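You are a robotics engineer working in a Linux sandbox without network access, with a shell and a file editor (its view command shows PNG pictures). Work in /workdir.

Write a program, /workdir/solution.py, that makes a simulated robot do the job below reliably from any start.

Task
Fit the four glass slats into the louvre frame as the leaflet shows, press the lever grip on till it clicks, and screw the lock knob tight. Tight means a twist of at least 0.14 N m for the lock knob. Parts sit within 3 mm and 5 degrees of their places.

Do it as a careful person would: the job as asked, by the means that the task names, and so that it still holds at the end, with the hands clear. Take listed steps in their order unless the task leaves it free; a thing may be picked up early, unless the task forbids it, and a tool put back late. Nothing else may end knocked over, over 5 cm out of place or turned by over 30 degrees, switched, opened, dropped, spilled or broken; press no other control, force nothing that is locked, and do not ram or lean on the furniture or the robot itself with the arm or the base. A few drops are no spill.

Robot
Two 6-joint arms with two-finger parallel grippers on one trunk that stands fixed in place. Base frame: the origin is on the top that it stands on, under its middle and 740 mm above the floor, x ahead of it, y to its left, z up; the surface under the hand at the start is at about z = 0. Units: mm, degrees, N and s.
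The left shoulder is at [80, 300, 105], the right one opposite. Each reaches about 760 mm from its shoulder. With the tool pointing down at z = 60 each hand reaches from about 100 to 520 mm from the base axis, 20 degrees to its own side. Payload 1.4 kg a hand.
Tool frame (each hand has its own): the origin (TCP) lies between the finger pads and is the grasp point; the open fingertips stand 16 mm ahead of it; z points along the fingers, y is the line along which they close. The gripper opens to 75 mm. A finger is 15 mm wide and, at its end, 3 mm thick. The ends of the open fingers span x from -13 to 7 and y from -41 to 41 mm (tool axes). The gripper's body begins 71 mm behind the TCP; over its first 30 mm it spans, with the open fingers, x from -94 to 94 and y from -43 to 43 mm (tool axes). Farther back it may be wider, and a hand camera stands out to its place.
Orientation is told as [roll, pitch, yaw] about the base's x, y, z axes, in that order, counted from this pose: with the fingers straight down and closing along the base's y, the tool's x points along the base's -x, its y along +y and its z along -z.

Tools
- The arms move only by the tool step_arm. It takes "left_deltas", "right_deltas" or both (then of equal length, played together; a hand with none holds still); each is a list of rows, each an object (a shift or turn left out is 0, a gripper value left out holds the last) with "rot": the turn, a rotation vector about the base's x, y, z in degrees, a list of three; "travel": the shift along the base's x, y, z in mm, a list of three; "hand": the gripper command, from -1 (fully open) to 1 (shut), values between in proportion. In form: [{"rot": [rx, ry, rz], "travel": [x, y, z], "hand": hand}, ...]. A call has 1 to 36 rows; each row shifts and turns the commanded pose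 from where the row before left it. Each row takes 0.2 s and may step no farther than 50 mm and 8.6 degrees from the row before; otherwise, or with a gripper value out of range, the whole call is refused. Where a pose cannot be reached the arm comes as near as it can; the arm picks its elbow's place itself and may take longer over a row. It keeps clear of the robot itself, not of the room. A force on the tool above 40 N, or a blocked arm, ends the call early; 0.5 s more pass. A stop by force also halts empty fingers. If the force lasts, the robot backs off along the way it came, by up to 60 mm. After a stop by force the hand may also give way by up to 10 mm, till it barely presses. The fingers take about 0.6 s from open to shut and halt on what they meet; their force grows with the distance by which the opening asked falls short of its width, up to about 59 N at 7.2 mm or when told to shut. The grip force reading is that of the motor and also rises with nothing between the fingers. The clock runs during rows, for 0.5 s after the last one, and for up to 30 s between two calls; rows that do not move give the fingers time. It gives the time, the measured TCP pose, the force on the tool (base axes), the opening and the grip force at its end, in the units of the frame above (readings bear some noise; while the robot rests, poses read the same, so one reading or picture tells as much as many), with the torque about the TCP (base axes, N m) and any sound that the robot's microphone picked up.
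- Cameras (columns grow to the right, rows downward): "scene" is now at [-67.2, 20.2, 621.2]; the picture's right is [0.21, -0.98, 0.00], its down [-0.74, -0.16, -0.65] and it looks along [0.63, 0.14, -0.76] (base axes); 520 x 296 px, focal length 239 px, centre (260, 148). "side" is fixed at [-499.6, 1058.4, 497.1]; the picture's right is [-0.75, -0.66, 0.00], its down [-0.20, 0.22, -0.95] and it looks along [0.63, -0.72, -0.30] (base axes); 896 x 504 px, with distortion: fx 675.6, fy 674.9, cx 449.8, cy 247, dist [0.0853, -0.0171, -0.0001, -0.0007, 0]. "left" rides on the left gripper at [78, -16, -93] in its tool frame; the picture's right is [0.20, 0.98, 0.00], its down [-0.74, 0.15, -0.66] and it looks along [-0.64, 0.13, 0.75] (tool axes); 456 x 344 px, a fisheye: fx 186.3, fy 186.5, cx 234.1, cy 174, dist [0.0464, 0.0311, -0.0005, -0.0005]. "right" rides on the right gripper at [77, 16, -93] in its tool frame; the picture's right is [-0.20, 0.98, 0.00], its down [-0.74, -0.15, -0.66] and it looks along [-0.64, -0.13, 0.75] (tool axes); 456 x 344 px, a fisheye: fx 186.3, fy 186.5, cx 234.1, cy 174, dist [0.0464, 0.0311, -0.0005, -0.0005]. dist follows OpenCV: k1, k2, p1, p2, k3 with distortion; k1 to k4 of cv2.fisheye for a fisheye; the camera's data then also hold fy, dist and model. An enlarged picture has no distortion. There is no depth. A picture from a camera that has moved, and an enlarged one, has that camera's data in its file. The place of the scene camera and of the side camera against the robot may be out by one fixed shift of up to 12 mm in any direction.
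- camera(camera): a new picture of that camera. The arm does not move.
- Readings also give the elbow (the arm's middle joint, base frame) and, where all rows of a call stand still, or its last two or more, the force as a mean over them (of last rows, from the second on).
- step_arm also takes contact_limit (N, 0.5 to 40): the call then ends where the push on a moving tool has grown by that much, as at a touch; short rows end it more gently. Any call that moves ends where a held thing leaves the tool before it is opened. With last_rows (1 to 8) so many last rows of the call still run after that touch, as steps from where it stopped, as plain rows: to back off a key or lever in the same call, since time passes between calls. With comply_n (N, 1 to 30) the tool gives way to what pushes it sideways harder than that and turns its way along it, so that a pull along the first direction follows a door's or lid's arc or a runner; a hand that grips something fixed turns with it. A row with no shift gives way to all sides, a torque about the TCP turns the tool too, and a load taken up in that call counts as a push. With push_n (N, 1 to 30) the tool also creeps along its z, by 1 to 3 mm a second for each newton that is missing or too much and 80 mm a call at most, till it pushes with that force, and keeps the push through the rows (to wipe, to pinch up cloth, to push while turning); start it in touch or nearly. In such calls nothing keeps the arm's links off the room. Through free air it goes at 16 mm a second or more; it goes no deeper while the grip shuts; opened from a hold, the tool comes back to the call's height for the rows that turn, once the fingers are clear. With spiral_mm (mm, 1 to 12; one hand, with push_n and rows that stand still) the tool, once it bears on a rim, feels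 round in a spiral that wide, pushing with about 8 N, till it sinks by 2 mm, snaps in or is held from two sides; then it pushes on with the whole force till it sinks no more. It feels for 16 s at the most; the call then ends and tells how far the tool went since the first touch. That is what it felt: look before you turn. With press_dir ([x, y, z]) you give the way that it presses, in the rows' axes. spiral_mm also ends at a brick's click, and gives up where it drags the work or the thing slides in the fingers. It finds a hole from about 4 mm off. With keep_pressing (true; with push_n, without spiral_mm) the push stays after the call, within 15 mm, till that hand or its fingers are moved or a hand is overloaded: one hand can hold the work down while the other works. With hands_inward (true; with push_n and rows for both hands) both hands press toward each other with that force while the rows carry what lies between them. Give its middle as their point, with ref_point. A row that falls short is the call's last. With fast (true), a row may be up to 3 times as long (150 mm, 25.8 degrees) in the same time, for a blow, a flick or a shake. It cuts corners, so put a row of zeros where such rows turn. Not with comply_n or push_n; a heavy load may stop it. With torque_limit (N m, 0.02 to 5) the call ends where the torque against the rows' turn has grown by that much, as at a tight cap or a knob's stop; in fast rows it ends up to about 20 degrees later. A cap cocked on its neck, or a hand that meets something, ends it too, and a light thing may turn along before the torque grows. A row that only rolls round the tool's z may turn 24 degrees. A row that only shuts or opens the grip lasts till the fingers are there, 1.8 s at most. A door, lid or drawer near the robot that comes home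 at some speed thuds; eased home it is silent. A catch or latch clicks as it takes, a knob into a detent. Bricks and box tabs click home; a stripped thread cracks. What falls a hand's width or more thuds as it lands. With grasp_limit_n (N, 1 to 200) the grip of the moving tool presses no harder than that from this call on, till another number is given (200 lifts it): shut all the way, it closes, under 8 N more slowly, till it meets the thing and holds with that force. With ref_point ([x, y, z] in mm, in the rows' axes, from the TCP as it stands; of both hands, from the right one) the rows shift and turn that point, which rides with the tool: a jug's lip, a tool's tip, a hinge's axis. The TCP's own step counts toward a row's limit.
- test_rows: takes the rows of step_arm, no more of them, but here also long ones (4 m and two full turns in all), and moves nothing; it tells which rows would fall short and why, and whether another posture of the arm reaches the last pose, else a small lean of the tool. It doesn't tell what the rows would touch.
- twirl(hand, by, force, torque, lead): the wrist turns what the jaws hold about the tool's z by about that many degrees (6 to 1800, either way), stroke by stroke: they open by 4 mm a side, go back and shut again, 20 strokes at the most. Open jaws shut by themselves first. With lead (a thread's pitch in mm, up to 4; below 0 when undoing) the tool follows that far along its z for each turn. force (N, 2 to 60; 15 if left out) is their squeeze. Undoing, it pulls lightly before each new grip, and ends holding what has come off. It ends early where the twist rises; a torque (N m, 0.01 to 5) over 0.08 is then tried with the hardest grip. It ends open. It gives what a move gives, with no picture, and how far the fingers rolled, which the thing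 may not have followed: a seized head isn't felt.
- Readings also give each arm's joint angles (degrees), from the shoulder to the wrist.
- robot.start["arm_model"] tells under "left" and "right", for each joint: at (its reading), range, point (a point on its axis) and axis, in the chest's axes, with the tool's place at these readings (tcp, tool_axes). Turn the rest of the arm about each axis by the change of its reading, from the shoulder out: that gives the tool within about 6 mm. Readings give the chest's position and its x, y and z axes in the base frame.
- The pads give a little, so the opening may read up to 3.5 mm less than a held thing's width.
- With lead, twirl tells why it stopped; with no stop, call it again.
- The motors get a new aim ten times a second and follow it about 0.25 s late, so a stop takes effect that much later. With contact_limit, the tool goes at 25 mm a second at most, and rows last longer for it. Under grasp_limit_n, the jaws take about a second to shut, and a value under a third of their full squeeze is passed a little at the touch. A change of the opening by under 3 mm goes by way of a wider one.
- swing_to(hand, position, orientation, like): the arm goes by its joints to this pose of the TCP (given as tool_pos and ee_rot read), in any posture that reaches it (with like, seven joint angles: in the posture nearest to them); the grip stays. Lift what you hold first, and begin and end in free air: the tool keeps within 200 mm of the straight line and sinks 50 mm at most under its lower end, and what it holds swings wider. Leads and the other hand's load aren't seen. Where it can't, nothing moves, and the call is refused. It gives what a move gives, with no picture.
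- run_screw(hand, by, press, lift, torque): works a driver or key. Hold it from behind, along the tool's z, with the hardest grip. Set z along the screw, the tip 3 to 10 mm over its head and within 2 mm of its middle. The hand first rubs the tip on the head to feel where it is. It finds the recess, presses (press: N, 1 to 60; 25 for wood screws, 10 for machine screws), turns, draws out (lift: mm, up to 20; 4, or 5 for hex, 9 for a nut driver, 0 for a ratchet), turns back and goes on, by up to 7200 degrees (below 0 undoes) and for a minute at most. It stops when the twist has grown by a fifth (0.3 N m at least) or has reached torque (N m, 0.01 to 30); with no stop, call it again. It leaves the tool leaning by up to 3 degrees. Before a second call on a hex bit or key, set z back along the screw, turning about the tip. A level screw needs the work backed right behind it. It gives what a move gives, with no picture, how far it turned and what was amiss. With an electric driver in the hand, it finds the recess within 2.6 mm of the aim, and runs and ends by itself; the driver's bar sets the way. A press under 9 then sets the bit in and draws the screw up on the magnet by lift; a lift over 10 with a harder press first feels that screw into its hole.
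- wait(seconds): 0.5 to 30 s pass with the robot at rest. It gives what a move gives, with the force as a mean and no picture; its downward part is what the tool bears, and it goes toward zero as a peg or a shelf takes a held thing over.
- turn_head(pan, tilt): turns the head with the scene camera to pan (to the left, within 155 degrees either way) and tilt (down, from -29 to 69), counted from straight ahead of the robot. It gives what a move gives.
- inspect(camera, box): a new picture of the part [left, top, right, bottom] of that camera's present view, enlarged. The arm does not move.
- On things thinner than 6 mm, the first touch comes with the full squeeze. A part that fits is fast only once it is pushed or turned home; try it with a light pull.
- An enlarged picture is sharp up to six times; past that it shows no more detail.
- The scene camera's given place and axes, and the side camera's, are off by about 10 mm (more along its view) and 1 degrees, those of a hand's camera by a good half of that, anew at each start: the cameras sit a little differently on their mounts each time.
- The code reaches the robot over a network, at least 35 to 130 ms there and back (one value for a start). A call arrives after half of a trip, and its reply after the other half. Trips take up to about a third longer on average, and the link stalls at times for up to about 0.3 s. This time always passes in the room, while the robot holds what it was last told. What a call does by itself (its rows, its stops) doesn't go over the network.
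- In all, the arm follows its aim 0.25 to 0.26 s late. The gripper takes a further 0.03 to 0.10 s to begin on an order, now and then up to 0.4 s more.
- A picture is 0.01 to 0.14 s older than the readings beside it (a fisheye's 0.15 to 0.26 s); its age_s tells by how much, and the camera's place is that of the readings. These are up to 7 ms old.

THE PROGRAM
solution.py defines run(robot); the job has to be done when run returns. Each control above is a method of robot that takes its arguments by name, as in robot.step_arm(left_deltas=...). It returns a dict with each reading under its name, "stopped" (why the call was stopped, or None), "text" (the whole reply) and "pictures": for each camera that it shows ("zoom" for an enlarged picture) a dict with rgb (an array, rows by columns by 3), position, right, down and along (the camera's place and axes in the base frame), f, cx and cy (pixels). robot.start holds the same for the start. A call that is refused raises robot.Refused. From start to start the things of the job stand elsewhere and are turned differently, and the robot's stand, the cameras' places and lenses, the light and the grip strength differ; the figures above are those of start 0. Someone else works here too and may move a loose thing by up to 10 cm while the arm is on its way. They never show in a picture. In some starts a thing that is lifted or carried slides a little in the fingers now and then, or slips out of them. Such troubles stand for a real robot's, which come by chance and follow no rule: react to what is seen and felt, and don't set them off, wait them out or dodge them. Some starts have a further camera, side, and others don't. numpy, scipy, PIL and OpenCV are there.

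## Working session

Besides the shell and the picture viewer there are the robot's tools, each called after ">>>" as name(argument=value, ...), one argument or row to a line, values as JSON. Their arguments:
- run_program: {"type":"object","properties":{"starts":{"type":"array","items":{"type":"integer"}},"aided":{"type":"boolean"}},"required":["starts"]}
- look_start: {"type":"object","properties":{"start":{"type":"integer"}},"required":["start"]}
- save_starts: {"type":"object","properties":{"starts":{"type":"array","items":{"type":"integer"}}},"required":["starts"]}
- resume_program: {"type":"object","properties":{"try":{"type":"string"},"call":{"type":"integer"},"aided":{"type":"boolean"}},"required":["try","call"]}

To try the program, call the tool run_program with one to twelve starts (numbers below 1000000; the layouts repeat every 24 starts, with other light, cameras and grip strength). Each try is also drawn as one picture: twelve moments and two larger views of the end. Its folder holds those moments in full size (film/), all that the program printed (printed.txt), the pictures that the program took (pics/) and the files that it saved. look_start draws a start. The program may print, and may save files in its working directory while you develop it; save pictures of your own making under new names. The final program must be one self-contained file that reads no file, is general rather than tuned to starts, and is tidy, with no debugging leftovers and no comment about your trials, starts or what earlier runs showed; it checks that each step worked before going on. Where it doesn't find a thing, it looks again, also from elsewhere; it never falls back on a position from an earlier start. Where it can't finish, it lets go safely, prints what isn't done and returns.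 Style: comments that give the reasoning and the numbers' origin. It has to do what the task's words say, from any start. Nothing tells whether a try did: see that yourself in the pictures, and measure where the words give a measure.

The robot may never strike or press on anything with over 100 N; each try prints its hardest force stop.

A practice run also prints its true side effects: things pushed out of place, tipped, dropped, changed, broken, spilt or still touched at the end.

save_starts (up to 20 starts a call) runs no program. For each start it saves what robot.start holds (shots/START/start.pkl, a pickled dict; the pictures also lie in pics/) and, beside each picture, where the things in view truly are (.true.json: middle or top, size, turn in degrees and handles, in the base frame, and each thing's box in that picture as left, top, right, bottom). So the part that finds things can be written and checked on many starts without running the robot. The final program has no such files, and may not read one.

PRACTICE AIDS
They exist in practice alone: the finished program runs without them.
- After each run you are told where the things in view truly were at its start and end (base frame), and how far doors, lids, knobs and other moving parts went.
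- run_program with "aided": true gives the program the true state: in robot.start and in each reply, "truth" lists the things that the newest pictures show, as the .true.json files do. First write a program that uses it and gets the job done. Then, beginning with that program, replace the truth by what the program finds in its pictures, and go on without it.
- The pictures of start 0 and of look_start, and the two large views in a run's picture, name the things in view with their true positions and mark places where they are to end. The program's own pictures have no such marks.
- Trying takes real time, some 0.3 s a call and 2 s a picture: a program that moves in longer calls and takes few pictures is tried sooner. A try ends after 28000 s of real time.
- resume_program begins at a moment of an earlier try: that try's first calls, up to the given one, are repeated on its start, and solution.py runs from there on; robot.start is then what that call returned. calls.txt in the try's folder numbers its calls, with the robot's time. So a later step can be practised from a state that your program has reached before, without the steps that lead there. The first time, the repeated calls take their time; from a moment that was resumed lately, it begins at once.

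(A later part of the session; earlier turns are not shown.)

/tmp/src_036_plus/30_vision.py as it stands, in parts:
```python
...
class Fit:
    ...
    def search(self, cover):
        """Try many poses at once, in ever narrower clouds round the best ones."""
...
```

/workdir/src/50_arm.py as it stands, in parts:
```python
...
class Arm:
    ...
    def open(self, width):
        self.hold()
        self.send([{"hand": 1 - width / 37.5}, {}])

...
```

>>> run_program(
  starts=[312,313,314,315,316,317,318,319,321,322,323,326],
)

```text
start 312: the program ran to its end; ended at 939 s after 371 calls; force stops 0; side effects: none; picture: runs/066_start312/film.png
truly, at the start (base frame, mm): glass slat middle [365.0, -60.0, 62.0], turned -90.0 degrees; glass slat middle [365.0, -103.0, 62.0], turned -90.0 degrees; glass slat middle [365.0, -146.0, 62.0], turned -90.0 degrees; glass slat middle [365.0, -189.0, 62.0], turned -90.0 degrees; lever grip middle [250.0, 520.0, 10.0], turned 179.0 degrees; lock knob middle [318.0, 512.0, 13.0], turned -46.0 degrees; louvre frame middle [365.0, 190.0, 68.0], turned -90.0 degrees; louvre work board middle [385.0, 140.0, 17.0], turned -90.0 degrees; louvre leaflet middle [679.0, 128.0, 133.0], turned -92.0 degrees
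truly, at the end (base frame, mm): glass slat middle [365.0, 323.0, 72.0], turned -90.0 degrees; glass slat middle [364.0, 234.0, 72.0], turned -90.0 degrees; glass slat middle [365.0, 145.0, 72.0], turned -90.0 degrees; glass slat middle [366.0, 57.0, 72.0], turned -90.0 degrees; lever grip middle [264.0, 190.0, 120.0], turned 50.0 degrees; lock knob middle [252.0, 101.0, 94.0], turned 164.0 degrees; louvre frame middle [365.0, 190.0, 68.0], turned -90.0 degrees
The louvre is assembled.

start 313: the program ran to its end; ended at 968 s after 402 calls; force stops 0; side effects: none; picture: runs/066_start313/film.png
truly, at the start (base frame, mm): glass slat middle [365.0, -60.0, 62.0], turned -90.0 degrees; glass slat middle [365.0, -103.0, 62.0], turned -90.0 degrees; glass slat middle [365.0, -146.0, 62.0], turned -90.0 degrees; glass slat middle [365.0, -189.0, 62.0], turned -90.0 degrees; lever grip middle [381.0, 444.0, 32.0], turned -115.0 degrees; lock knob middle [437.0, 516.0, 13.0], turned -179.0 degrees; louvre frame middle [365.0, 190.0, 68.0], turned -90.0 degrees; tambi press work board middle [425.0, 520.0, -235.0], turned 0.0 degrees; louvre work board middle [385.0, 140.0, 17.0], turned -90.0 degrees
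truly, at the end (base frame, mm): glass slat middle [366.0, 323.0, 72.0], turned -90.0 degrees; glass slat middle [365.0, 234.0, 72.0], turned -90.0 degrees; glass slat middle [364.0, 145.0, 72.0], turned -90.0 degrees; glass slat middle [365.0, 57.0, 72.0], turned -90.0 degrees; lever grip middle [264.0, 190.0, 120.0], turned -125.0 degrees; lock knob middle [252.0, 101.0, 94.0], turned -34.0 degrees; louvre frame middle [365.0, 190.0, 68.0], turned -90.0 degrees
The louvre is assembled.

start 314: the program ran to its end; ended at 934 s after 389 calls; force stops 0; side effects: none; picture: runs/066_start314/film.png
truly, at the start (base frame, mm): glass slat middle [365.0, -60.0, 62.0], turned -90.0 degrees; glass slat middle [365.0, -103.0, 62.0], turned -90.0 degrees; glass slat middle [365.0, -146.0, 62.0], turned -90.0 degrees; glass slat middle [365.0, -189.0, 62.0], turned -90.0 degrees; lever grip middle [311.0, 522.0, 20.0], turned 42.0 degrees; lock knob middle [286.0, 472.0, 21.0], turned 57.0 degrees; louvre frame middle [365.0, 190.0, 68.0], turned -90.0 degrees; louvre work board middle [385.0, 140.0, 17.0], turned -90.0 degrees
truly, at the end (base frame, mm): glass slat middle [365.0, 323.0, 72.0], turned -90.0 degrees; glass slat middle [364.0, 235.0, 72.0], turned -90.0 degrees; glass slat middle [366.0, 145.0, 72.0], turned -90.0 degrees; glass slat middle [365.0, 56.0, 72.0], turned -90.0 degrees; lever grip middle [264.0, 190.0, 120.0], turned -37.0 degrees; lock knob middle [252.0, 101.0, 94.0], turned -43.0 degrees; louvre frame middle [365.0, 190.0, 68.0], turned -90.0 degrees
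Trouble: the left arm stopped in row 13 (left hand): the held thing left the tool; the commanded pose is now the measured one
The louvre is assembled.

start 315: the program ran to its end; ended at 915 s after 370 calls; force stops 0; side effects: none; picture: runs/066_start315/film.png
truly, at the start (base frame, mm): glass slat middle [365.0, -60.0, 62.0], turned -90.0 degrees; glass slat middle [365.0, -103.0, 62.0], turned -90.0 degrees; glass slat middle [365.0, -146.0, 62.0], turned -90.0 degrees; glass slat middle [365.0, -189.0, 62.0], turned -90.0 degrees; lever grip middle [252.0, 455.0, 32.0], turned -158.0 degrees; lock knob middle [346.0, 519.0, 9.0], turned -40.0 degrees; press lid middle [165.0, 560.0, -229.0], turned 0.0 degrees; louvre frame middle [365.0, 190.0, 68.0], turned -90.0 degrees; tambi press work board middle [425.0, 520.0, -235.0], turned 0.0 degrees; louvre work board middle [385.0, 140.0, 17.0], turned -90.0 degrees
truly, at the end (base frame, mm): glass slat middle [365.0, 324.0, 72.0], turned -90.0 degrees; glass slat middle [364.0, 235.0, 72.0], turned -90.0 degrees; glass slat middle [365.0, 146.0, 72.0], turned -90.0 degrees; glass slat middle [366.0, 56.0, 72.0], turned -90.0 degrees; lever grip middle [264.0, 190.0, 120.0], turned 132.0 degrees; lock knob middle [252.0, 101.0, 94.0], turned 169.0 degrees; louvre frame middle [365.0, 190.0, 68.0], turned -90.0 degrees; press lid middle [165.0, 560.0, -229.0], turned 0.0 degrees
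The louvre is assembled.

start 316: the program ran to its end; ended at 910 s after 385 calls; force stops 0; side effects: none; picture: runs/066_start316/film.png
truly, at the start (base frame, mm): glass slat middle [315.0, 40.0, 62.0], turned -90.0 degrees; glass slat middle [315.0, -3.0, 62.0], turned -90.0 degrees; glass slat middle [315.0, -46.0, 62.0], turned -90.0 degrees; glass slat middle [315.0, -89.0, 62.0], turned -90.0 degrees; lever grip middle [195.0, 564.0, 32.0], turned 35.0 degrees; lock knob middle [338.0, 521.0, 21.0], turned -21.0 degrees; louvre frame middle [315.0, 290.0, 68.0], turned -90.0 degrees; louvre work board middle [335.0, 240.0, 17.0], turned -90.0 degrees; louvre leaflet middle [625.0, 259.0, 133.0], turned -89.0 degrees
truly, at the end (base frame, mm): glass slat middle [315.0, 423.0, 72.0], turned -90.0 degrees; glass slat middle [314.0, 334.0, 72.0], turned -90.0 degrees; glass slat middle [314.0, 245.0, 72.0], turned -90.0 degrees; glass slat middle [315.0, 156.0, 72.0], turned -90.0 degrees; lever grip middle [214.0, 290.0, 120.0], turned -14.0 degrees; lock knob middle [202.0, 201.0, 94.0], turned -141.0 degrees; louvre frame middle [315.0, 290.0, 68.0], turned -90.0 degrees; louvre work board middle [335.0, 240.0, 17.0], turned -90.0 degrees
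The louvre is assembled.

start 317: the program ran to its end; ended at 882 s after 362 calls; force stops 0; side effects: none; picture: runs/066_start317/film.png
truly, at the start (base frame, mm): glass slat middle [365.0, -160.0, 62.0], turned -90.0 degrees; glass slat middle [365.0, -203.0, 62.0], turned -90.0 degrees; glass slat middle [365.0, -246.0, 62.0], turned -90.0 degrees; glass slat middle [365.0, -289.0, 62.0], turned -90.0 degrees; lever grip middle [338.0, 415.0, 20.0], turned 159.0 degrees; lock knob middle [277.0, 427.0, 9.0], turned 122.0 degrees; louvre work board middle [385.0, 40.0, 17.0], turned -90.0 degrees; stove work board middle [425.0, -340.0, -239.0], turned 0.0 degrees; louvre frame middle [365.0, 90.0, 68.0], turned -90.0 degrees; tambi press work board middle [425.0, 420.0, -235.0], turned 0.0 degrees; pot support middle [180.0, -290.0, -231.0], turned 0.0 degrees; louvre leaflet middle [675.0, 64.0, 133.0], turned -91.0 degrees
truly, at the end (base frame, mm): glass slat middle [365.0, 223.0, 72.0], turned -90.0 degrees; glass slat middle [366.0, 134.0, 72.0], turned -90.0 degrees; glass slat middle [364.0, 45.0, 72.0], turned -90.0 degrees; glass slat middle [367.0, -44.0, 72.0], turned -90.0 degrees; lever grip middle [264.0, 90.0, 120.0], turned 89.0 degrees; lock knob middle [252.0, 1.0, 94.0], turned -8.0 degrees
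The louvre is assembled.

start 318: the program ran to its end; ended at 874 s after 342 calls; force stops 0; side effects: none; picture: runs/066_start318/film.png
truly, at the start (base frame, mm): glass slat middle [315.0, -110.0, 62.0], turned -90.0 degrees; glass slat middle [315.0, -153.0, 62.0], turned -90.0 degrees; glass slat middle [315.0, -196.0, 62.0], turned -90.0 degrees; glass slat middle [315.0, -239.0, 62.0], turned -90.0 degrees; lever grip middle [225.0, 477.0, 20.0], turned -4.0 degrees; lock knob middle [363.0, 493.0, 9.0], turned -56.0 degrees; louvre frame middle [315.0, 140.0, 68.0], turned -90.0 degrees; louvre leaflet middle [635.0, 117.0, 133.0], turned -90.0 degrees; louvre work board middle [335.0, 90.0, 17.0], turned -90.0 degrees
truly, at the end (base frame, mm): glass slat middle [316.0, 273.0, 72.0], turned -90.0 degrees; glass slat middle [314.0, 184.0, 72.0], turned -90.0 degrees; glass slat middle [315.0, 95.0, 72.0], turned -90.0 degrees; glass slat middle [315.0, 6.0, 72.0], turned -90.0 degrees; lever grip middle [214.0, 140.0, 120.0], turned -104.0 degrees; lock knob middle [202.0, 51.0, 94.0], turned -156.0 degrees; louvre frame middle [315.0, 140.0, 68.0], turned -90.0 degrees
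The louvre is assembled.

start 319: the program ran to its end; ended at 968 s after 381 calls; force stops 0; side effects: none; picture: runs/066_start319/film.png
truly, at the start (base frame, mm): glass slat middle [315.0, -60.0, 62.0], turned -90.0 degrees; glass slat middle [315.0, -103.0, 62.0], turned -90.0 degrees; glass slat middle [315.0, -146.0, 62.0], turned -90.0 degrees; glass slat middle [315.0, -189.0, 62.0], turned -90.0 degrees; lever grip middle [398.0, 520.0, 10.0], turned -178.0 degrees; lock knob middle [424.0, 443.0, 21.0], turned -136.0 degrees; louvre frame middle [315.0, 190.0, 68.0], turned -90.0 degrees; louvre work board middle [335.0, 140.0, 17.0], turned -90.0 degrees; louvre leaflet middle [632.0, 114.0, 133.0], turned -90.0 degrees
truly, at the end (base frame, mm): glass slat middle [316.0, 323.0, 72.0], turned -90.0 degrees; glass slat middle [313.0, 235.0, 72.0], turned -90.0 degrees; glass slat middle [314.0, 145.0, 72.0], turned -90.0 degrees; glass slat middle [316.0, 56.0, 72.0], turned -90.0 degrees; lever grip middle [214.0, 190.0, 120.0], turned 63.0 degrees; lock knob middle [202.0, 101.0, 94.0], turned 64.0 degrees; louvre frame middle [315.0, 190.0, 68.0], turned -90.0 degrees
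The louvre is assembled.

start 321: the program ran to its end; ended at 904 s after 348 calls; force stops 0; side effects: none; picture: runs/066_start321/film.png
truly, at the start (base frame, mm): glass slat middle [315.0, -10.0, 62.0], turned -90.0 degrees; glass slat middle [315.0, -53.0, 62.0], turned -90.0 degrees; glass slat middle [315.0, -96.0, 62.0], turned -90.0 degrees; glass slat middle [315.0, -139.0, 62.0], turned -90.0 degrees; lever grip middle [401.0, 575.0, 20.0], turned -35.0 degrees; lock knob middle [245.0, 525.0, 21.0], turned -103.0 degrees; louvre frame middle [315.0, 240.0, 68.0], turned -90.0 degrees; louvre work board middle [335.0, 190.0, 17.0], turned -90.0 degrees; louvre leaflet middle [626.0, 157.0, 133.0], turned -90.0 degrees
truly, at the end (base frame, mm): glass slat middle [315.0, 373.0, 72.0], turned -90.0 degrees; glass slat middle [314.0, 284.0, 72.0], turned -90.0 degrees; glass slat middle [314.0, 195.0, 72.0], turned -90.0 degrees; glass slat middle [316.0, 106.0, 72.0], turned -90.0 degrees; lever grip middle [214.0, 240.0, 120.0], turned -84.0 degrees; lock knob middle [202.0, 151.0, 94.0], turned 149.0 degrees; louvre frame middle [315.0, 240.0, 68.0], turned -90.0 degrees; louvre work board middle [335.0, 190.0, 17.0], turned -90.0 degrees
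The louvre is assembled.

start 322: the program ran to its end; ended at 859 s after 351 calls; force stops 0; side effects: none; picture: runs/066_start322/film.png
truly, at the start (base frame, mm): glass slat middle [365.0, 40.0, 62.0], turned -90.0 degrees; glass slat middle [365.0, -3.0, 62.0], turned -90.0 degrees; glass slat middle [365.0, -46.0, 62.0], turned -90.0 degrees; glass slat middle [365.0, -89.0, 62.0], turned -90.0 degrees; lever grip middle [276.0, 622.0, 20.0], turned -42.0 degrees; lock knob middle [363.0, 635.0, 9.0], turned 121.0 degrees; louvre frame middle [365.0, 290.0, 68.0], turned -90.0 degrees; louvre work board middle [385.0, 240.0, 17.0], turned -90.0 degrees; louvre leaflet middle [677.0, 210.0, 133.0], turned -92.0 degrees
truly, at the end (base frame, mm): glass slat middle [365.0, 423.0, 72.0], turned -90.0 degrees; glass slat middle [364.0, 334.0, 72.0], turned -90.0 degrees; glass slat middle [364.0, 245.0, 72.0], turned -90.0 degrees; glass slat middle [366.0, 157.0, 72.0], turned -90.0 degrees; lever grip middle [264.0, 290.0, 120.0], turned -91.0 degrees; lock knob middle [252.0, 201.0, 94.0], turned 120.0 degrees; louvre frame middle [365.0, 290.0, 68.0], turned -90.0 degrees; louvre work board middle [385.0, 240.0, 17.0], turned -90.0 degrees
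The louvre is assembled.

start 323: the program ran to its end; ended at 976 s after 377 calls; force stops 0; side effects: none; picture: runs/066_start323/film.png
truly, at the start (base frame, mm): glass slat middle [315.0, -160.0, 62.0], turned -90.0 degrees; glass slat middle [315.0, -203.0, 62.0], turned -90.0 degrees; glass slat middle [314.0, -246.0, 62.0], turned -90.0 degrees; glass slat middle [315.0, -288.0, 62.0], turned -90.0 degrees; lever grip middle [405.0, 418.0, 20.0], turned -179.0 degrees; lock knob middle [195.0, 355.0, 21.0], turned -49.0 degrees; louvre frame middle [315.0, 90.0, 68.0], turned -90.0 degrees; louvre work board middle [335.0, 40.0, 17.0], turned -90.0 degrees; louvre leaflet middle [615.0, 40.0, 133.0], turned -90.0 degrees
truly, at the end (base frame, mm): glass slat middle [314.0, 224.0, 72.0], turned -90.0 degrees; glass slat middle [315.0, 134.0, 72.0], turned -90.0 degrees; glass slat middle [316.0, 45.0, 72.0], turned -90.0 degrees; glass slat middle [316.0, -44.0, 72.0], turned -90.0 degrees; lever grip middle [214.0, 90.0, 120.0], turned 101.0 degrees; lock knob middle [202.0, 1.0, 94.0], turned 171.0 degrees
The louvre is assembled.

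start 326: the program ran to its end; ended at 767 s after 311 calls; force stops 0; side effects: none; picture: runs/066_start326/film.png
truly, at the start (base frame, mm): glass slat middle [365.0, -160.0, 62.0], turned -90.0 degrees; glass slat middle [365.0, -203.0, 62.0], turned -90.0 degrees; glass slat middle [365.0, -246.0, 62.0], turned -90.0 degrees; glass slat middle [365.0, -289.0, 62.0], turned -90.0 degrees; lever grip middle [325.0, 325.0, 32.0], turned -33.0 degrees; lock knob middle [428.0, 444.0, 9.0], turned -34.0 degrees; louvre frame middle [365.0, 90.0, 68.0], turned -90.0 degrees; louvre work board middle [385.0, 40.0, 17.0], turned -90.0 degrees; louvre leaflet middle [676.0, 38.0, 133.0], turned -90.0 degrees; tambi press work board middle [425.0, 420.0, -235.0], turned 0.0 degrees
truly, at the end (base frame, mm): glass slat middle [365.0, -160.0, 62.0], turned -90.0 degrees; glass slat middle [365.0, -203.0, 62.0], turned -90.0 degrees; glass slat middle [365.0, -246.0, 62.0], turned -90.0 degrees; glass slat middle [365.0, -289.0, 62.0], turned -90.0 degrees; lever grip middle [325.0, 325.0, 32.0], turned -33.0 degrees; lock knob middle [428.0, 444.0, 9.0], turned -34.0 degrees
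Trouble: no arm reaches both the slat and its channels
Trouble: no arm reaches both the slat and its channels
Trouble: no arm reaches both the slat and its channels
Trouble: no arm reaches both the slat and its channels
Trouble: no arm reaches both the slat and its channels
Trouble: no arm reaches both the slat and its channels
Not done: slat 1, slat 2, slat 3, slat 4, the lever grip, the lock knob
```

>>> save_starts(
  starts=[326],
)

```text
shots/326: start.pkl, pics/000_scene.true.json, pics/000_right.true.json, pics/000_left.true.json, pics/000_side.true.json
```

```bash
cd /workdir; cat dev/ureplay.py; cat dev/harness.py; head -40 runs/066_start326/calls.txt | cut -c1-150
```

```text
"""ureplay.py RUNDIR: replays an unaided try from its saved pictures with an ideal arm (current src)"""
import sys; sys.path.insert(0,'/workdir/dev')
exec(open('/workdir/dev/lib.py').read()); exec(open('/workdir/src/90_run.py').read())
d='/workdir/runs/'+sys.argv[1]; n=int(d.split('start')[1])
pics=[f for f in sorted(glob.glob(d+'/pics/*.png')) if '/000_' not in f]
class Fake:
    class Refused(Exception): pass
    def __init__(s):
        s.start=pickle.load(open(f'/workdir/shots/{n}/start.pkl','rb')); s.r=dict(s.start); s.r['text']=''; s.r['stopped']=None
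    def put(s,arm,T):
        s.r[arm.side+'_tool_pos']=T[:3,3]; s.r[arm.side+'_ee_rot']=Rotation.from_matrix(T[:3,:3]@DOWN).as_euler('xyz',degrees=True)
        j=np.zeros(7); j[Chain.USED]=arm.chain.inverse(T)[0]; s.r[arm.side+'_joint angles']=j
    def step_arm(s,**k):
        s.moved=True
        for arm in s.arms:
            rows=k.get(arm.side+'_deltas')
            if rows:
                if 'hand' in rows[0]: s.r[arm.side+'_width']=max((1-rows[0]['hand'])*37.5,3.5)
                elif not s.bearing: s.put(arm,arm.chain.forward(arm.wanted)[0])
        return dict(s.r)
    def turn_head(s,**k): return dict(s.r)
    swing_to=turn_head
    last=None; moved=True
    def nxt(s,kind):
        if kind in ('left','right') and s.last is not None:
            same=lambda f:kind in f and loadpic(f)['position']==s.last['position']
            if not s.moved and not (pics and same(pics[0])): return {'pictures':{kind:s.last}}
            while s.moved and pics and same(pics[0]): pics.pop(0)
        if kind in ('left','right') and pics: s.last=loadpic(pics[0]); s.moved=False
        if not pics or kind not in pics[0]: print('replay ends',kind,pics[:1]); raise SystemExit
        f=pics.pop(0); print('PIC',f[-14:]); return {'pictures':{kind:loadpic(f)}}
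    def camera(s,camera): return s.nxt(camera)
    def inspect(s,camera,box): return s.nxt('zoom')
R=Fake(); R.arms=[]; R.bearing=False
_i=Arm.__init__
def init(self,*a): _i(self,*a); R.arms.append(self); self.mount0=self.mount
Arm.__init__=init
_p=Arm.picture
def pic(self,box=None):
    v=_p(self,box); R.put(self,v.told@inv(self.mount0)); self.read(dict(R.r)); v.at=self.tool@self.mount; return v
Arm.picture=pic
_b=Arm.bear
def bear(self,*a,**k):
    R.bearing=True; _b(self,*a,**k); R.bearing=False
Arm.bear=bear
_l=Arm.look
def look(self,*a):
    v=_l(self,*a); D=self.doubt; print('   asym %.1e'%abs(D-D.T).max(),'eig %.2e %.1f'%tuple(np.linalg.eigvalsh((D+D.T)/2)[[0,-1]]),self.errors); return v
Arm.look=look
def log(*a):
    if a[0] not in ('creep','bear'): print(*a)
run(R)


# ======== development harness
import pickle, os, traceback, time as _time
np.set_printoptions(precision=2, suppress=True, linewidth=250)
_S = {'n': 0, 't': 0, 'fit': 0, 'lines': [], 'rec': [], 'truth': {}, 'dir': '.', 'echo': False}
def log(*a):
    s = '%d %.0fs f%d ' % (_S['n'], _S['t'], _S['fit']) + ' '.join('%.2f' % x if isinstance(x, (float, np.floating)) else str(np.array(x)) if isinstance(x, list) else str(x) for x in a)
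    _S['lines'].append(s)
    if _S['echo']: print(s)
def true_of(name, near=None):
    t = _S['truth']
    if near is not None:
        L = [np.array(x['centre']) - np.array(t['louvre frame']['centre']) * [1, 1, 0] for x in _S.get('all', []) if x['name'] == name and 'louvre frame' in t]
        return 'ERR %s' % (near - min(L, key=lambda p: norm(p - near))).round(1) if L else ''
    if name not in t or 'louvre frame' not in t: return ''
    return 'TRUE %s tilt %s yaw %s' % (np.array(t[name]['centre']) - np.array(t['louvre frame']['centre']) * [1, 1, 0], t[name].get('tilt'), t[name].get('yaw'))
_fit = Fit.__init__
def _overlay(self, *a, **k):
    _fit(self, *a, **k); _S['fit'] += 1
    if not _S.get('draw'): return
    lo, hi = _S['draw']
    if not lo <= _S['fit'] <= hi: return
    for n, view in enumerate(self.views):
        sc = 1.5
        im = cv2.resize(np.ascontiguousarray(view.rgb[..., ::-1]).astype(np.uint8), None, fx=sc, fy=sc, interpolation=cv2.INTER_CUBIC)
        o = Outline(view, self.body, self.T, self.others, 5)
        if len(o.points):
            off, lk = o.nearest_edges(2)
            for p, ok in zip(o.pixels, (abs(off) < 1.2) & (lk > .15)):
                cv2.circle(im, tuple(np.round(((p + .5) * sc - .5) * 16).astype(int)), 14, (255, 255, 0) if ok else (255, 0, 255), -1, cv2.LINE_AA, 4)
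        cv2.putText(im, 'call %d sup %.2f' % (_S['n'], self.support), (120, 14), 0, .5, (0, 255, 255), 1)
        cv2.imwrite('%s/f%03d%s.png' % (_S['dir'], _S['fit'], 'bcd'[n - 1] if n else ''), im)
Fit.__init__ = _overlay
class _Rec:
    def __init__(s, r):
        s._r = r; s.start = r.start; s.Refused = r.Refused; s._keep('start', {}, r.start)
    def _keep(s, name, k, r):
        d = dict(r)
        d['pictures'] = {c: {**p, 'rgb': cv2.imencode('.png', np.asarray(p['rgb'], np.uint8))[1]} for c, p in (r.get('pictures') or {}).items()}
        _S['rec'].append((name, k, d))
    def __getattr__(s, name):
        def call(**k):
            r = getattr(s._r, name)(**k); _S['n'] += 1; _S['t'] = r.get('time', _S['t'])
            if not _S['echo']: s._keep(name, k, r)
            _S['all'] = r.get('truth') or []
            for t in r.get('truth') or []: _S['truth'][t['name']] = t
            odd = [l for l in r['text'].split('\n') if not l.startswith(('time', 'left_', 'right_', 'chest', 'head pan', 'left joints', 'right joints'))]
            if odd and name not in ('camera', 'inspect'): log('TEXT', name, ' | '.join(odd))
            return r
        return call
_run = run
def run(robot):
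    try:
        _run(_Rec(robot))
    except Exception:
        log(traceback.format_exc()); print('EXC at call', _S['n'], traceback.format_exc()[-250:])
    finally:
        if not _S['echo']:
            open('log.txt', 'w').write('\n'.join(_S['lines']) + '\n'); pickle.dump(_S['rec'], open('rec.pkl', 'wb'))
1 2.2 s step_arm
2 8.8 s step_arm
3 11.1 s step_arm
4 17.7 s step_arm
5 18.9 s turn_head
6 19.0 s camera
7 22.1 s step_arm
8 22.2 s inspect
9 23.6 s step_arm
10 23.7 s inspect
11 31.7 s step_arm
12 34.7 s step_arm
13 34.8 s camera
14 38.0 s step_arm
15 38.0 s camera
16 42.7 s step_arm
17 42.8 s camera
18 44.6 s step_arm
19 51.4 s step_arm
20 54.6 s step_arm
21 54.8 s camera
22 57.0 s step_arm
23 58.7 s step_arm
24 61.9 s step_arm
25 62.0 s camera
26 63.9 s step_arm
27 67.9 s step_arm
28 71.1 s step_arm
29 71.2 s camera
30 71.7 s camera
31 72.1 s camera
32 73.8 s step_arm
33 75.7 s step_arm
34 78.9 s step_arm
35 79.0 s camera
36 79.5 s camera
37 80.2 s camera
38 83.2 s step_arm
39 84.4 s step_arm
40 87.5 s step_arm
```

View /workdir/runs/066_start326/film.png

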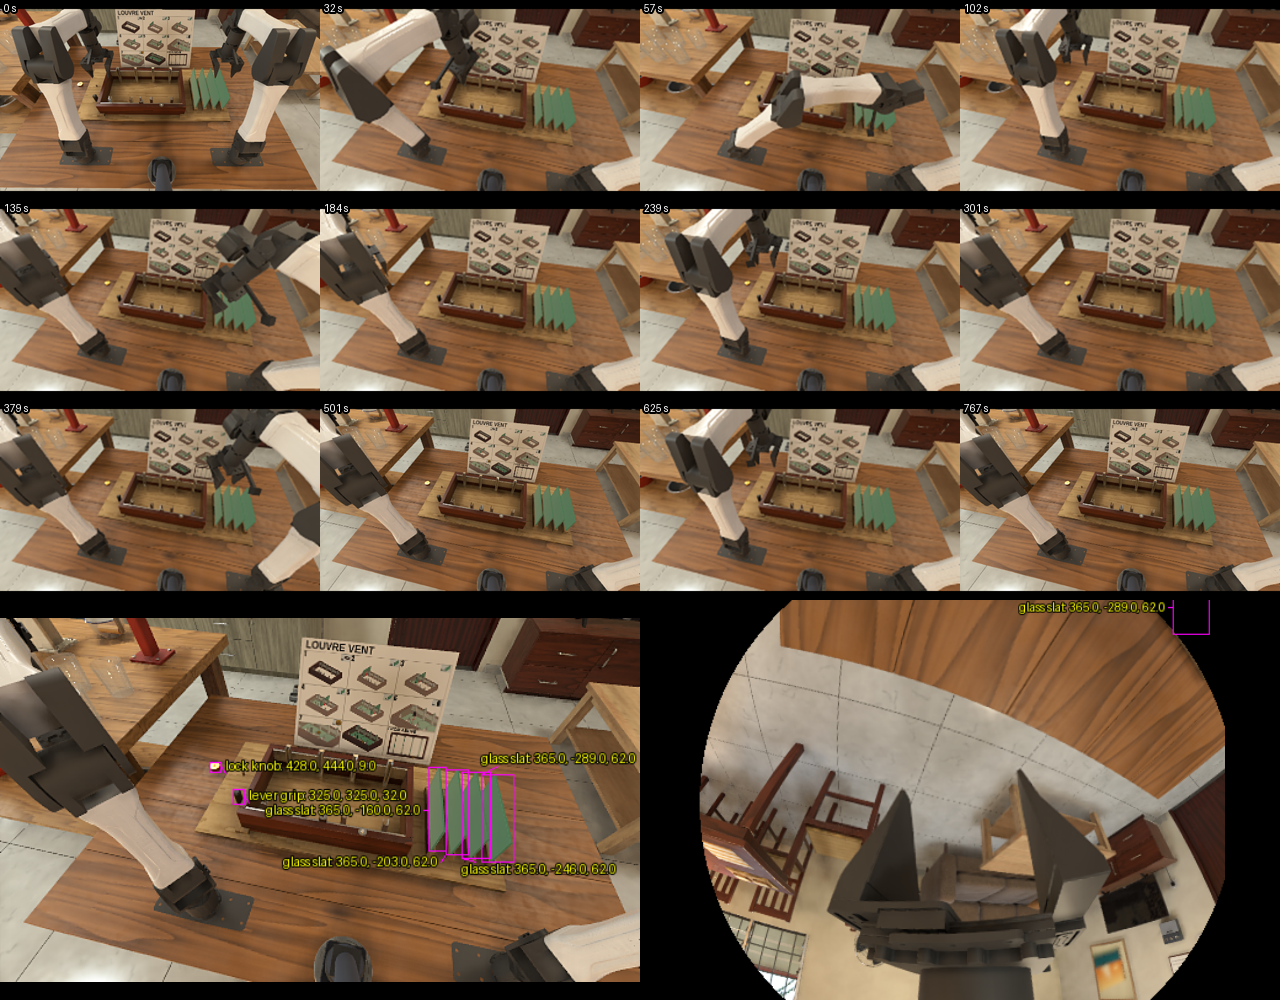

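```bash
cd /workdir && timeout 550 python3 dev/ureplay.py 066_start326 2>&1 | cut -c1-230 | head -120
```

```text
PIC /008_scene.png
frame [371.12  84.01  18.61] 0.8330605564648118
plan left -60.0 55.00000000008025 [ 60.8   48.46 126.71 150.87] [24.38 18.7  28.67  8.13] 26.0
PIC s/010_zoom.png
PIC s/012_zoom.png
mount left [ 0.75  1.91 -1.13  0.04 -0.48  0.21] [np.float64(0.9888888888888889), np.float64(0.8526315789473684)]
PIC s/016_left.png
look left [4.81 3.89 4.13 2.74 0.6  0.59] 0.9202127659574468 519 [0.57 0.6  0.29 0.1  0.08 0.07]
   asym 4.6e-12 eig 9.87e-05 36.7 [ 7.35 -1.32  0.88  0.01  0.02 -0.18 -0.28  0.97 -0.06  1.72  0.24 -0.16 -0.14  0.04 -0.18 -0.    0.2   0.01]
PIC s/019_left.png
look left [-3.98  0.3  -2.1   0.14 -0.39  0.09] 0.9022988505747126 314 [0.77 0.61 0.59 0.14 0.12 0.07]
   asym 7.0e-12 eig 1.22e-04 35.8 [14.57 -5.96  0.49  0.    0.01 -0.83  0.52 -0.34  0.94  2.31  0.34  0.75  0.45  0.28 -0.44 -0.24  0.14 -0.09]
PIC s/021_left.png
look left [ 0.46  0.19 -0.33 -0.24  0.42 -0.15] 0.8847826086956522 407 [0.47 0.61 0.51 0.09 0.09 0.09]
   asym 7.9e-12 eig 1.11e-04 34.9 [16.05 -6.81  0.36 -0.01  0.01 -0.85  0.31 -0.53  0.93  2.42  0.29  0.96  0.86  0.37 -0.64 -0.47  0.07 -0.11]
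plan left -40.0 55.00000000008025 [ 60.21  47.46 123.97 148.45] [24.93 17.69 33.15 10.55] 18.0
PIC s/027_left.png
look left [ 0.73 -7.26  3.   -0.08 -0.15  0.95] 0.7224669603524229 164 [0.56 0.45 0.47 0.11 0.1  0.14]
   asym 7.9e-12 eig 2.48e-04 34.8 [15.97 -6.15 -0.52  0.05 -0.11 -0.51 -0.09  0.44 -0.01  2.89  0.22  0.34  2.63 -0.95 -0.56 -0.1  -0.    0.09]
slat [ 1.6  -0.76 -0.08 -0.11 -0.02  0.22] 0.9027777777777778 65 0.07777777777777778 [   1.6  -250.76   61.92] 
slat [ 1.48 -0.76  0.03 -0.01 -0.06  0.21] 0.8888888888888888 64 0.07777777777777778 [   1.48 -250.76   62.03] 
slat [ 1.7  -0.74 -0.19 -0.2   0.02  0.23] 0.875 63 0.07777777777777778 [   1.7  -250.74   61.81] 
slat [ 0.96 -0.93  1.18  0.07 -0.66  0.23] 0.8513513513513513 63 0.07777777777777778 [   0.96 -250.93   63.18] 
slat [ 3.26 -0.4  10.63 -0.62  1.84  0.11] 0.7228915662650602 60 0.14563106796116504 [   3.26 -250.4    72.63] 
plan left -40.0 55.00000000008025 [ 60.79  47.73 124.06 148.61] [25.02 17.97 33.32 10.39] 18.0
PIC s/032_left.png
look left [ 0.81 -0.62  0.03  0.05 -0.13  0.18] 0.7041666666666667 169 [0.5  0.4  0.36 0.09 0.09 0.12]
   asym 7.7e-12 eig 2.21e-04 34.7 [16.06 -5.84 -0.6   0.07 -0.11 -0.5  -0.09  0.5  -0.01  2.93  0.21  0.21  2.64 -0.99 -0.48 -0.05  0.01  0.09]
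slat [ 0.66 -0.72 -0.64  0.13 -0.02  0.05] 0.9558823529411765 65 0.07954545454545454 [   0.66 -250.72   61.36] 
slat [ 0.57 -0.71 -0.54  0.27 -0.03  0.04] 0.9558823529411765 65 0.07954545454545454 [   0.57 -250.71   61.46] 
slat [ 0.73 -0.74 -0.75  0.   -0.    0.07] 0.9552238805970149 64 0.07954545454545454 [   0.73 -250.74   61.25] 
slat [ 0.68 -0.73 -0.58  0.14 -0.07  0.05] 0.9558823529411765 65 0.07954545454545454 [   0.68 -250.73   61.42] 
slat [ 1.03 -0.67 19.33  0.08  0.14  0.06] 0.6626506024096386 55 0.08771929824561403 [   1.03 -250.67   81.33] 
plan left -50.0 65.00000000005345 [ 49.25  33.51 136.01 160.08] [14.2   3.74 22.99 -1.08] 26.0
PIC s/038_left.png
look left [-0.94 -0.27 -0.4   0.02 -0.03 -0.18] 0.39361702127659576 74 [0.63 0.66 0.59 0.12 0.11 0.16]
look left [-4.2   6.18 -0.32  0.21  0.16 -1.06] 0.38341968911917096 74 [1.29 0.67 0.81 0.25 0.14 0.25]
   asym 7.7e-12 eig 3.04e-03 34.8 [16.06 -5.84 -0.6   0.07 -0.11 -0.5  -0.09  0.5  -0.01  2.93  0.21  0.21  2.64 -0.99 -0.48 -0.05  0.01  0.09]
look left [-1.04 -0.15 -0.5   0.01 -0.05 -0.23] 0.39037433155080214 73 [0.67 0.71 0.63 0.14 0.12 0.17]
look left [-4.72  6.56 -0.57  0.27  0.17 -1.11] 0.39378238341968913 76 [1.18 0.66 0.78 0.26 0.14 0.25]
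   asym 7.7e-12 eig 3.67e-03 34.9 [16.06 -5.84 -0.6   0.07 -0.11 -0.5  -0.09  0.5  -0.01  2.93  0.21  0.21  2.64 -0.99 -0.48 -0.05  0.01  0.09]
slat [-0.98  0.04 -0.11  0.69 -0.09  0.04] 0.9420289855072463 65 0.056818181818181816 [  -0.98 -292.96   61.89] 
slat [-1.11  0.04 -0.04  0.8  -0.11  0.04] 0.9420289855072463 65 0.056818181818181816 [  -1.11 -292.96   61.96] 
slat [-0.85  0.04 -0.16  0.59 -0.07  0.05] 0.9420289855072463 65 0.056818181818181816 [  -0.85 -292.96   61.84] 
slat [-1.12  0.01  0.14  0.74 -0.26  0.05] 0.9710144927536232 67 0.056818181818181816 [  -1.12 -292.99   62.14] 
slat [ 0.11  0.01 20.14  0.45  1.15 -0.01] 0.6907216494845361 67 0.043859649122807015 [   0.11 -292.99   82.14] 
plan left -50.0 65.00000000005345 [ 49.25  33.51 136.01 160.08] [14.2   3.74 22.99 -1.08] 26.0
PIC s/039_left.png
look left [-0.07  0.   -0.64  0.01 -0.13 -0.05] 0.37967914438502676 71 [0.71 0.76 0.66 0.15 0.13 0.18]
look left [ 1.13  4.79  1.36  0.48 -0.1  -0.45] 0.425 85 [1.35 0.65 0.81 0.25 0.14 0.24]
   asym 7.7e-12 eig 4.07e-03 35.0 [16.06 -5.84 -0.6   0.07 -0.11 -0.5  -0.09  0.5  -0.01  2.93  0.21  0.21  2.64 -0.99 -0.48 -0.05  0.01  0.09]
look left [-0.07  0.05 -0.71  0.   -0.15 -0.06] 0.3850267379679144 72 [0.73 0.78 0.67 0.16 0.13 0.19]
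look left [ 1.1   4.83  1.32  0.53 -0.11 -0.43] 0.41 82 [1.35 0.65 0.81 0.25 0.14 0.24]
   asym 7.7e-12 eig 4.36e-03 35.1 [16.06 -5.84 -0.6   0.07 -0.11 -0.5  -0.09  0.5  -0.01  2.93  0.21  0.21  2.64 -0.99 -0.48 -0.05  0.01  0.09]
slat [ 0.36 -0.85  0.05  0.61 -0.06  0.02] 0.9411764705882353 64 0.056818181818181816 [   0.36 -293.85   62.05] 
slat [ 0.22 -0.86  0.07  0.72 -0.07  0.01] 0.9264705882352942 63 0.056818181818181816 [   0.22 -293.86   62.07] 
slat [ 0.49 -0.85  0.02  0.51 -0.04  0.02] 0.9558823529411765 65 0.056818181818181816 [   0.49 -293.85   62.02] 
slat [ 1.09 -0.76  1.49  0.43  0.73 -0.04] 0.8571428571428571 60 0.06741573033707865 [   1.09 -293.76   63.49] 
slat [ 1.53 -0.86 19.78  0.37  1.01 -0.04] 0.6559139784946236 61 0.043859649122807015 [   1.53 -293.86   81.78] 
Trouble: no arm reaches both the slat and its channels
TROUBLE fit_slat Trouble('no arm reaches both the slat and its channels')
PIC s/040_left.png
look left [-1.46  5.2   0.3   0.1   0.06 -0.74] 0.3431372549019608 70 [1.   0.65 0.78 0.18 0.13 0.2 ]
look left [-4.57  7.41 -1.1   0.3   0.16 -1.12] 0.3872549019607843 79 [0.97 0.64 0.73 0.29 0.14 0.26]
   asym 7.7e-12 eig 4.60e-03 35.2 [16.06 -5.84 -0.6   0.07 -0.11 -0.5  -0.09  0.5  -0.01  2.93  0.21  0.21  2.64 -0.99 -0.48 -0.05  0.01  0.09]
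look left [-1.14  5.06  0.48  0.13  0.05 -0.68] 0.3497536945812808 71 [1.   0.65 0.78 0.19 0.13 0.2 ]
look left [-4.65  7.33 -1.11  0.3   0.16 -1.08] 0.3627450980392157 74 [0.98 0.65 0.74 0.29 0.15 0.27]
   asym 7.7e-12 eig 4.79e-03 35.2 [16.06 -5.84 -0.6   0.07 -0.11 -0.5  -0.09  0.5  -0.01  2.93  0.21  0.21  2.64 -0.99 -0.48 -0.05  0.01  0.09]
replay ends zoom ['/workdir/runs/066_start326/pics/045_left.png']
```

```bash
cd /workdir && python3 - <<'E'
from PIL import Image
import glob
fs=['027_left','032_left','038_left','045_left']
ims=[Image.open(f'runs/066_start326/pics/{f}.png').resize((684,516),Image.BICUBIC) for f in fs]
W=Image.new('RGB',(1368,1032))
for i,m in enumerate(ims): W.paste(m,((i%2)*684,(i//2)*516))
W.save('/tmp/a.png')
print([f[-14:] for f in sorted(glob.glob('runs/066_start326/pics/*.png'))][:70])
E
```

```text
['s/000_left.png', '/000_right.png', '/000_scene.png', 's/000_side.png', '/008_scene.png', 's/010_zoom.png', 's/012_zoom.png', 's/016_left.png', 's/019_left.png', 's/021_left.png', 's/027_left.png', 's/032_left.png', 's/038_left.png', 's/039_left.png', 's/040_left.png', 's/045_left.png', 's/046_left.png', 's/047_left.png', 's/055_left.png', 's/061_zoom.png', 's/063_zoom.png', '/067_right.png', '/070_right.png', '/072_right.png', '/076_right.png', '/079_right.png', 's/086_left.png', 's/090_left.png', 's/093_left.png', '/100_right.png', '/103_right.png', '/106_right.png', 's/113_left.png', 's/116_left.png', 's/119_left.png', '/126_scene.png', 's/128_zoom.png', 's/130_zoom.png', '/134_right.png', '/136_right.png', '/138_right.png', '/141_right.png', '/145_right.png', '/148_right.png', 's/152_zoom.png', 's/154_zoom.png', 's/157_left.png', 's/160_left.png', 's/162_left.png', 's/169_left.png', 's/170_left.png', 's/171_left.png', 's/175_left.png',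 's/176_left.png', 's/177_left.png', '/188_right.png', '/191_right.png', '/194_right.png', 's/200_left.png', 's/203_left.png', 's/207_left.png', '/212_right.png', '/216_right.png', '/219_right.png', 's/225_left.png', 's/228_left.png', 's/231_left.png', '/238_scene.png', 's/240_zoom.png', 's/242_zoom.png']
```

View /tmp/a.png

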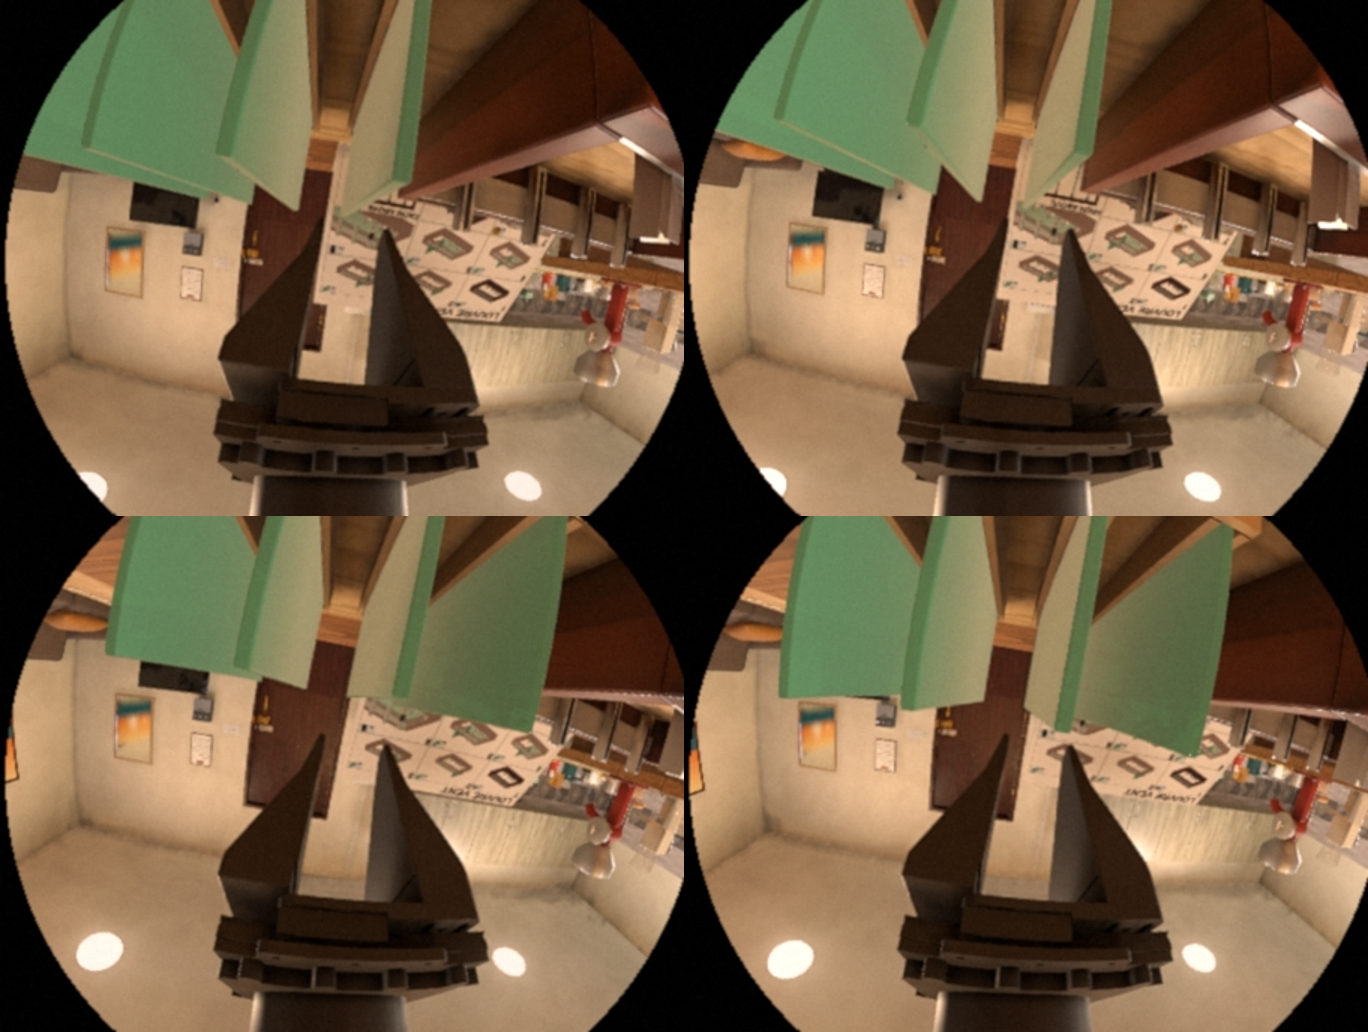

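```bash
cd /workdir && ls dev; cat dev/lib.py; cat dev/replay.py 2>/dev/null; nproc; ls runs | wc -l; ls runs/*/rec.pkl | wc -l; grep -n "DBG" src/70_slats.py
```

```text
75_fallen.py
75_with_prop.py.txt
build.py
drop.py
ed.py
evlook.py
evrest.py
exp1.py
exp10.py
exp11.py
exp12.py
exp13.py
exp14.py
exp15.py
exp16.py
exp2.py
exp25.py
exp3.py
exp4.py
exp5.py
exp6.py
exp7.py
exp8.py
exp9.py
extract.py
fallen_cases.pkl
final_030.py
final_058.py
final_062.py
final_066.py
fingersets.pkl
fitfinger.py
fitmodel.py
g
harness.py
joints.py
kin.py
lg
lib.py
looks
mont.py
offs.py
pic.py
replay.py
rests
slips.py
stress.py
sum
sweep.py
tight.py
upic.py
ureplay.py
versions
vis.py
xrest.py
import glob,json,pickle,sys,time,os
os.environ.setdefault('OMP_NUM_THREADS','1');os.environ.setdefault('OPENBLAS_NUM_THREADS','1')
for _f in sorted(glob.glob('/workdir/src/[1-8]*.py')): exec(compile(open(_f).read(),_f,'exec'))
def log(*a): print(*a)
sys.path.insert(0,'/workdir/dev')
from mont import montage
np.set_printoptions(precision=2,suppress=True,linewidth=220)
def loadpic(f):
    d=json.load(open(f[:-4]+'.json')); d['rgb']=cv2.imread(f)[...,::-1].copy(); return d
def overlay(view,items,scale=2,text=''):
    im=cv2.resize(np.ascontiguousarray(view.rgb[...,::-1]).astype(np.uint8),None,fx=scale,fy=scale,interpolation=cv2.INTER_CUBIC)
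    for body,T,others in items:
        o=Outline(view,body,T,list(others),4)
        if len(o.points)<1: continue
        off,lk=o.nearest_edges(2)
        for p,ok in zip(o.pixels,(abs(off)<1.2)&(lk>.15)):
            cv2.circle(im,tuple(np.round(((p+.5)*scale-.5)*16).astype(int)),14,(255,255,0) if ok else (255,0,255),-1,cv2.LINE_AA,4)
    cv2.putText(im,text,(3,14),0,0.5,(0,255,255),1)
    return im
def rpy(a): return Rotation.from_euler('xyz',a,degrees=True).as_matrix()@DOWN
def mkview(d):
    v=View.__new__(View);v.__dict__.update(d);return v
def bgr(v): return np.ascontiguousarray(v.rgb[...,::-1]).astype(np.uint8)
def mksolids(L): return [Solid(**d) for d in L]
class FakeRobot:
    def __init__(s,n): s.start=pickle.load(open(f'/workdir/shots/{n}/start.pkl','rb'))
def truth_of(n):
    out={}
    for f in glob.glob(f'/workdir/shots/{n}/pics/*.true.json'):
        d=json.load(open(f))
        for t in (d if isinstance(d,list) else d.get('things',[])): out[t['name']]=t
    return out
def fake_bench(n,done=True):
    b=Bench(FakeRobot(n));tr=truth_of(n);F=np.array(tr['louvre frame']['centre'])*[1,1,0];P={}
    for a in b.arms: a.base=shift(-F)
    if done: b.racked={};b.fitted={s:moved(SLAT,SEATS[s]) for s in SLOTS}
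    for p in (GRIP,KNOB):
        if p.name in tr:
            t=tr[p.name];P[p]=pose(rot(Z*90)@rot(Y*t['tilt']),np.array(t['centre'])-F);b.loose[p]=P[p]
    return b,P,F
def true_of(*n): return ''
"""replay.py RUNDIR lo hi [cur]: replays the recorded replies; draws fits lo..hi into /tmp/ov"""
import sys,os,pickle,cv2,glob,shutil
os.environ['OPENBLAS_NUM_THREADS']='1'
d=glob.glob('/workdir/runs/'+sys.argv[1])[0];lo,hi=map(int,sys.argv[2:4])
src='/workdir/solution.py' if 'cur' in sys.argv else '/workdir/dev/versions/%s.py'%max(v[:3] for v in os.listdir('/workdir/dev/versions') if v[:3]<=os.path.basename(d)[:3])
G={};exec(compile(open(src).read(),src,'exec'),G)
rec=pickle.load(open(d+'/rec.pkl','rb'))
def dec(r): return {**r,'pictures':{c:{**p,'rgb':cv2.imdecode(p['rgb'],1)} for c,p in r['pictures'].items()}}
shutil.rmtree('/tmp/ov',ignore_errors=True);os.makedirs('/tmp/ov')
S=G['_S'];S.update(echo=True,draw=(lo,hi),dir='/tmp/ov')
fits={};f0=G['Fit'].__init__
def keep(self,*a,**k):
    f0(self,*a,**k)
    if lo<=S['fit']<=hi:
        sol=lambda L:[s.__dict__ for s in L]
        fits[S['fit']]={**self.__dict__,'views':[dict(v.__dict__) for v in self.views],'body':sol(self.body),'others':sol(self.others),'truth':dict(S['truth'])}
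G['Fit'].__init__=keep
G['print']=lambda *a:S['fit']>=lo and 'q' not in sys.argv and print(*a)
class R:
    class Refused(Exception): pass
    start=dec(rec[0][2]);i=0
    def __getattr__(s,name):
        def call(**k):
            s.i+=1
            if s.i>=len(rec) or rec[s.i][0]!=name or S['fit']>=hi:
                if S['fit']<hi: print('replay ends/diverges at',s.i,name)
                raise SystemExit
            return dec(rec[s.i][2])
        return call
try: G['run'](R())
except SystemExit: pass
pickle.dump(fits,open('/tmp/fits.pkl','wb'))
from mont import montage
F=sorted(glob.glob('/tmp/ov/*.png'))
if F: montage(F[:12],'/tmp/a.png',min(len(F),2 if len(F)<5 else 3),1 if len(F)<5 else .75)
2
265
201
41:            log("plan", arm.side, grasp[0, 3], angle(grasp[:3, 2], -Z), arm.joints_for(np.array(places) @ grasp)[:, 2], arm.spare(np.array(places) @ grasp), 50 - grasp[2, 3])  # DBG
64:        log("slat", step_between(guess, T), fit.support, fit.count, share_of_glass(view, T, others), T[:3, 3], true_of("glass slat", T[:3, 3]))  # DBG
98:    log("width", arm.width, arm.reply[arm.side + "_grip_force"])  # DBG
156:            log("off", *off)  # DBG
```

```bash
cd /workdir && python3 - <<'E'
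import glob,re,numpy as np
rows=[]
for f in sorted(glob.glob('runs/0[3-6]*/log.txt')):
    v=[]
    for l in open(f):
        m=re.search(r' slat \[.*?\] (\S+) (\d+) (\S+) ',l)
        if m:
            try: v.append([float(x) for x in m.groups()])
            except: pass
    if v:
        v=np.array(v); g=v[v[:,0]>0.85]
        if len(g): rows.append((g[:,2].min(),f.split('/')[1],len(g)))
rows.sort(); print(len(rows)); print(rows[:25])
E
```

```text
67
[(np.float64(0.57), '036_start172', 14), (np.float64(0.75), '057_start220', 13), (np.float64(0.83), '031_start177', 48), (np.float64(0.88), '031_start172', 29), (np.float64(0.95), '041_start183', 5), (np.float64(0.96), '053_start214', 45), (np.float64(0.97), '065_start276', 21), (np.float64(0.98), '031_start175', 19), (np.float64(0.98), '031_start182', 78), (np.float64(0.98), '043_start172', 6), (np.float64(0.98), '043_start208', 19), (np.float64(0.98), '043_start213', 31), (np.float64(0.99), '031_start169', 23), (np.float64(0.99), '031_start174', 46), (np.float64(0.99), '031_start179', 77), (np.float64(0.99), '036_start169', 15), (np.float64(0.99), '036_start177', 11), (np.float64(0.99), '036_start183', 23), (np.float64(0.99), '043_start175', 7), (np.float64(0.99), '057_start216', 16), (np.float64(0.99), '057_start221', 23), (np.float64(0.99), '057_start222', 12), (np.float64(0.99), '057_start225', 16), (np.float64(0.99), '065_start279', 27), (np.float64(0.99), '065_start283', 21)]
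```

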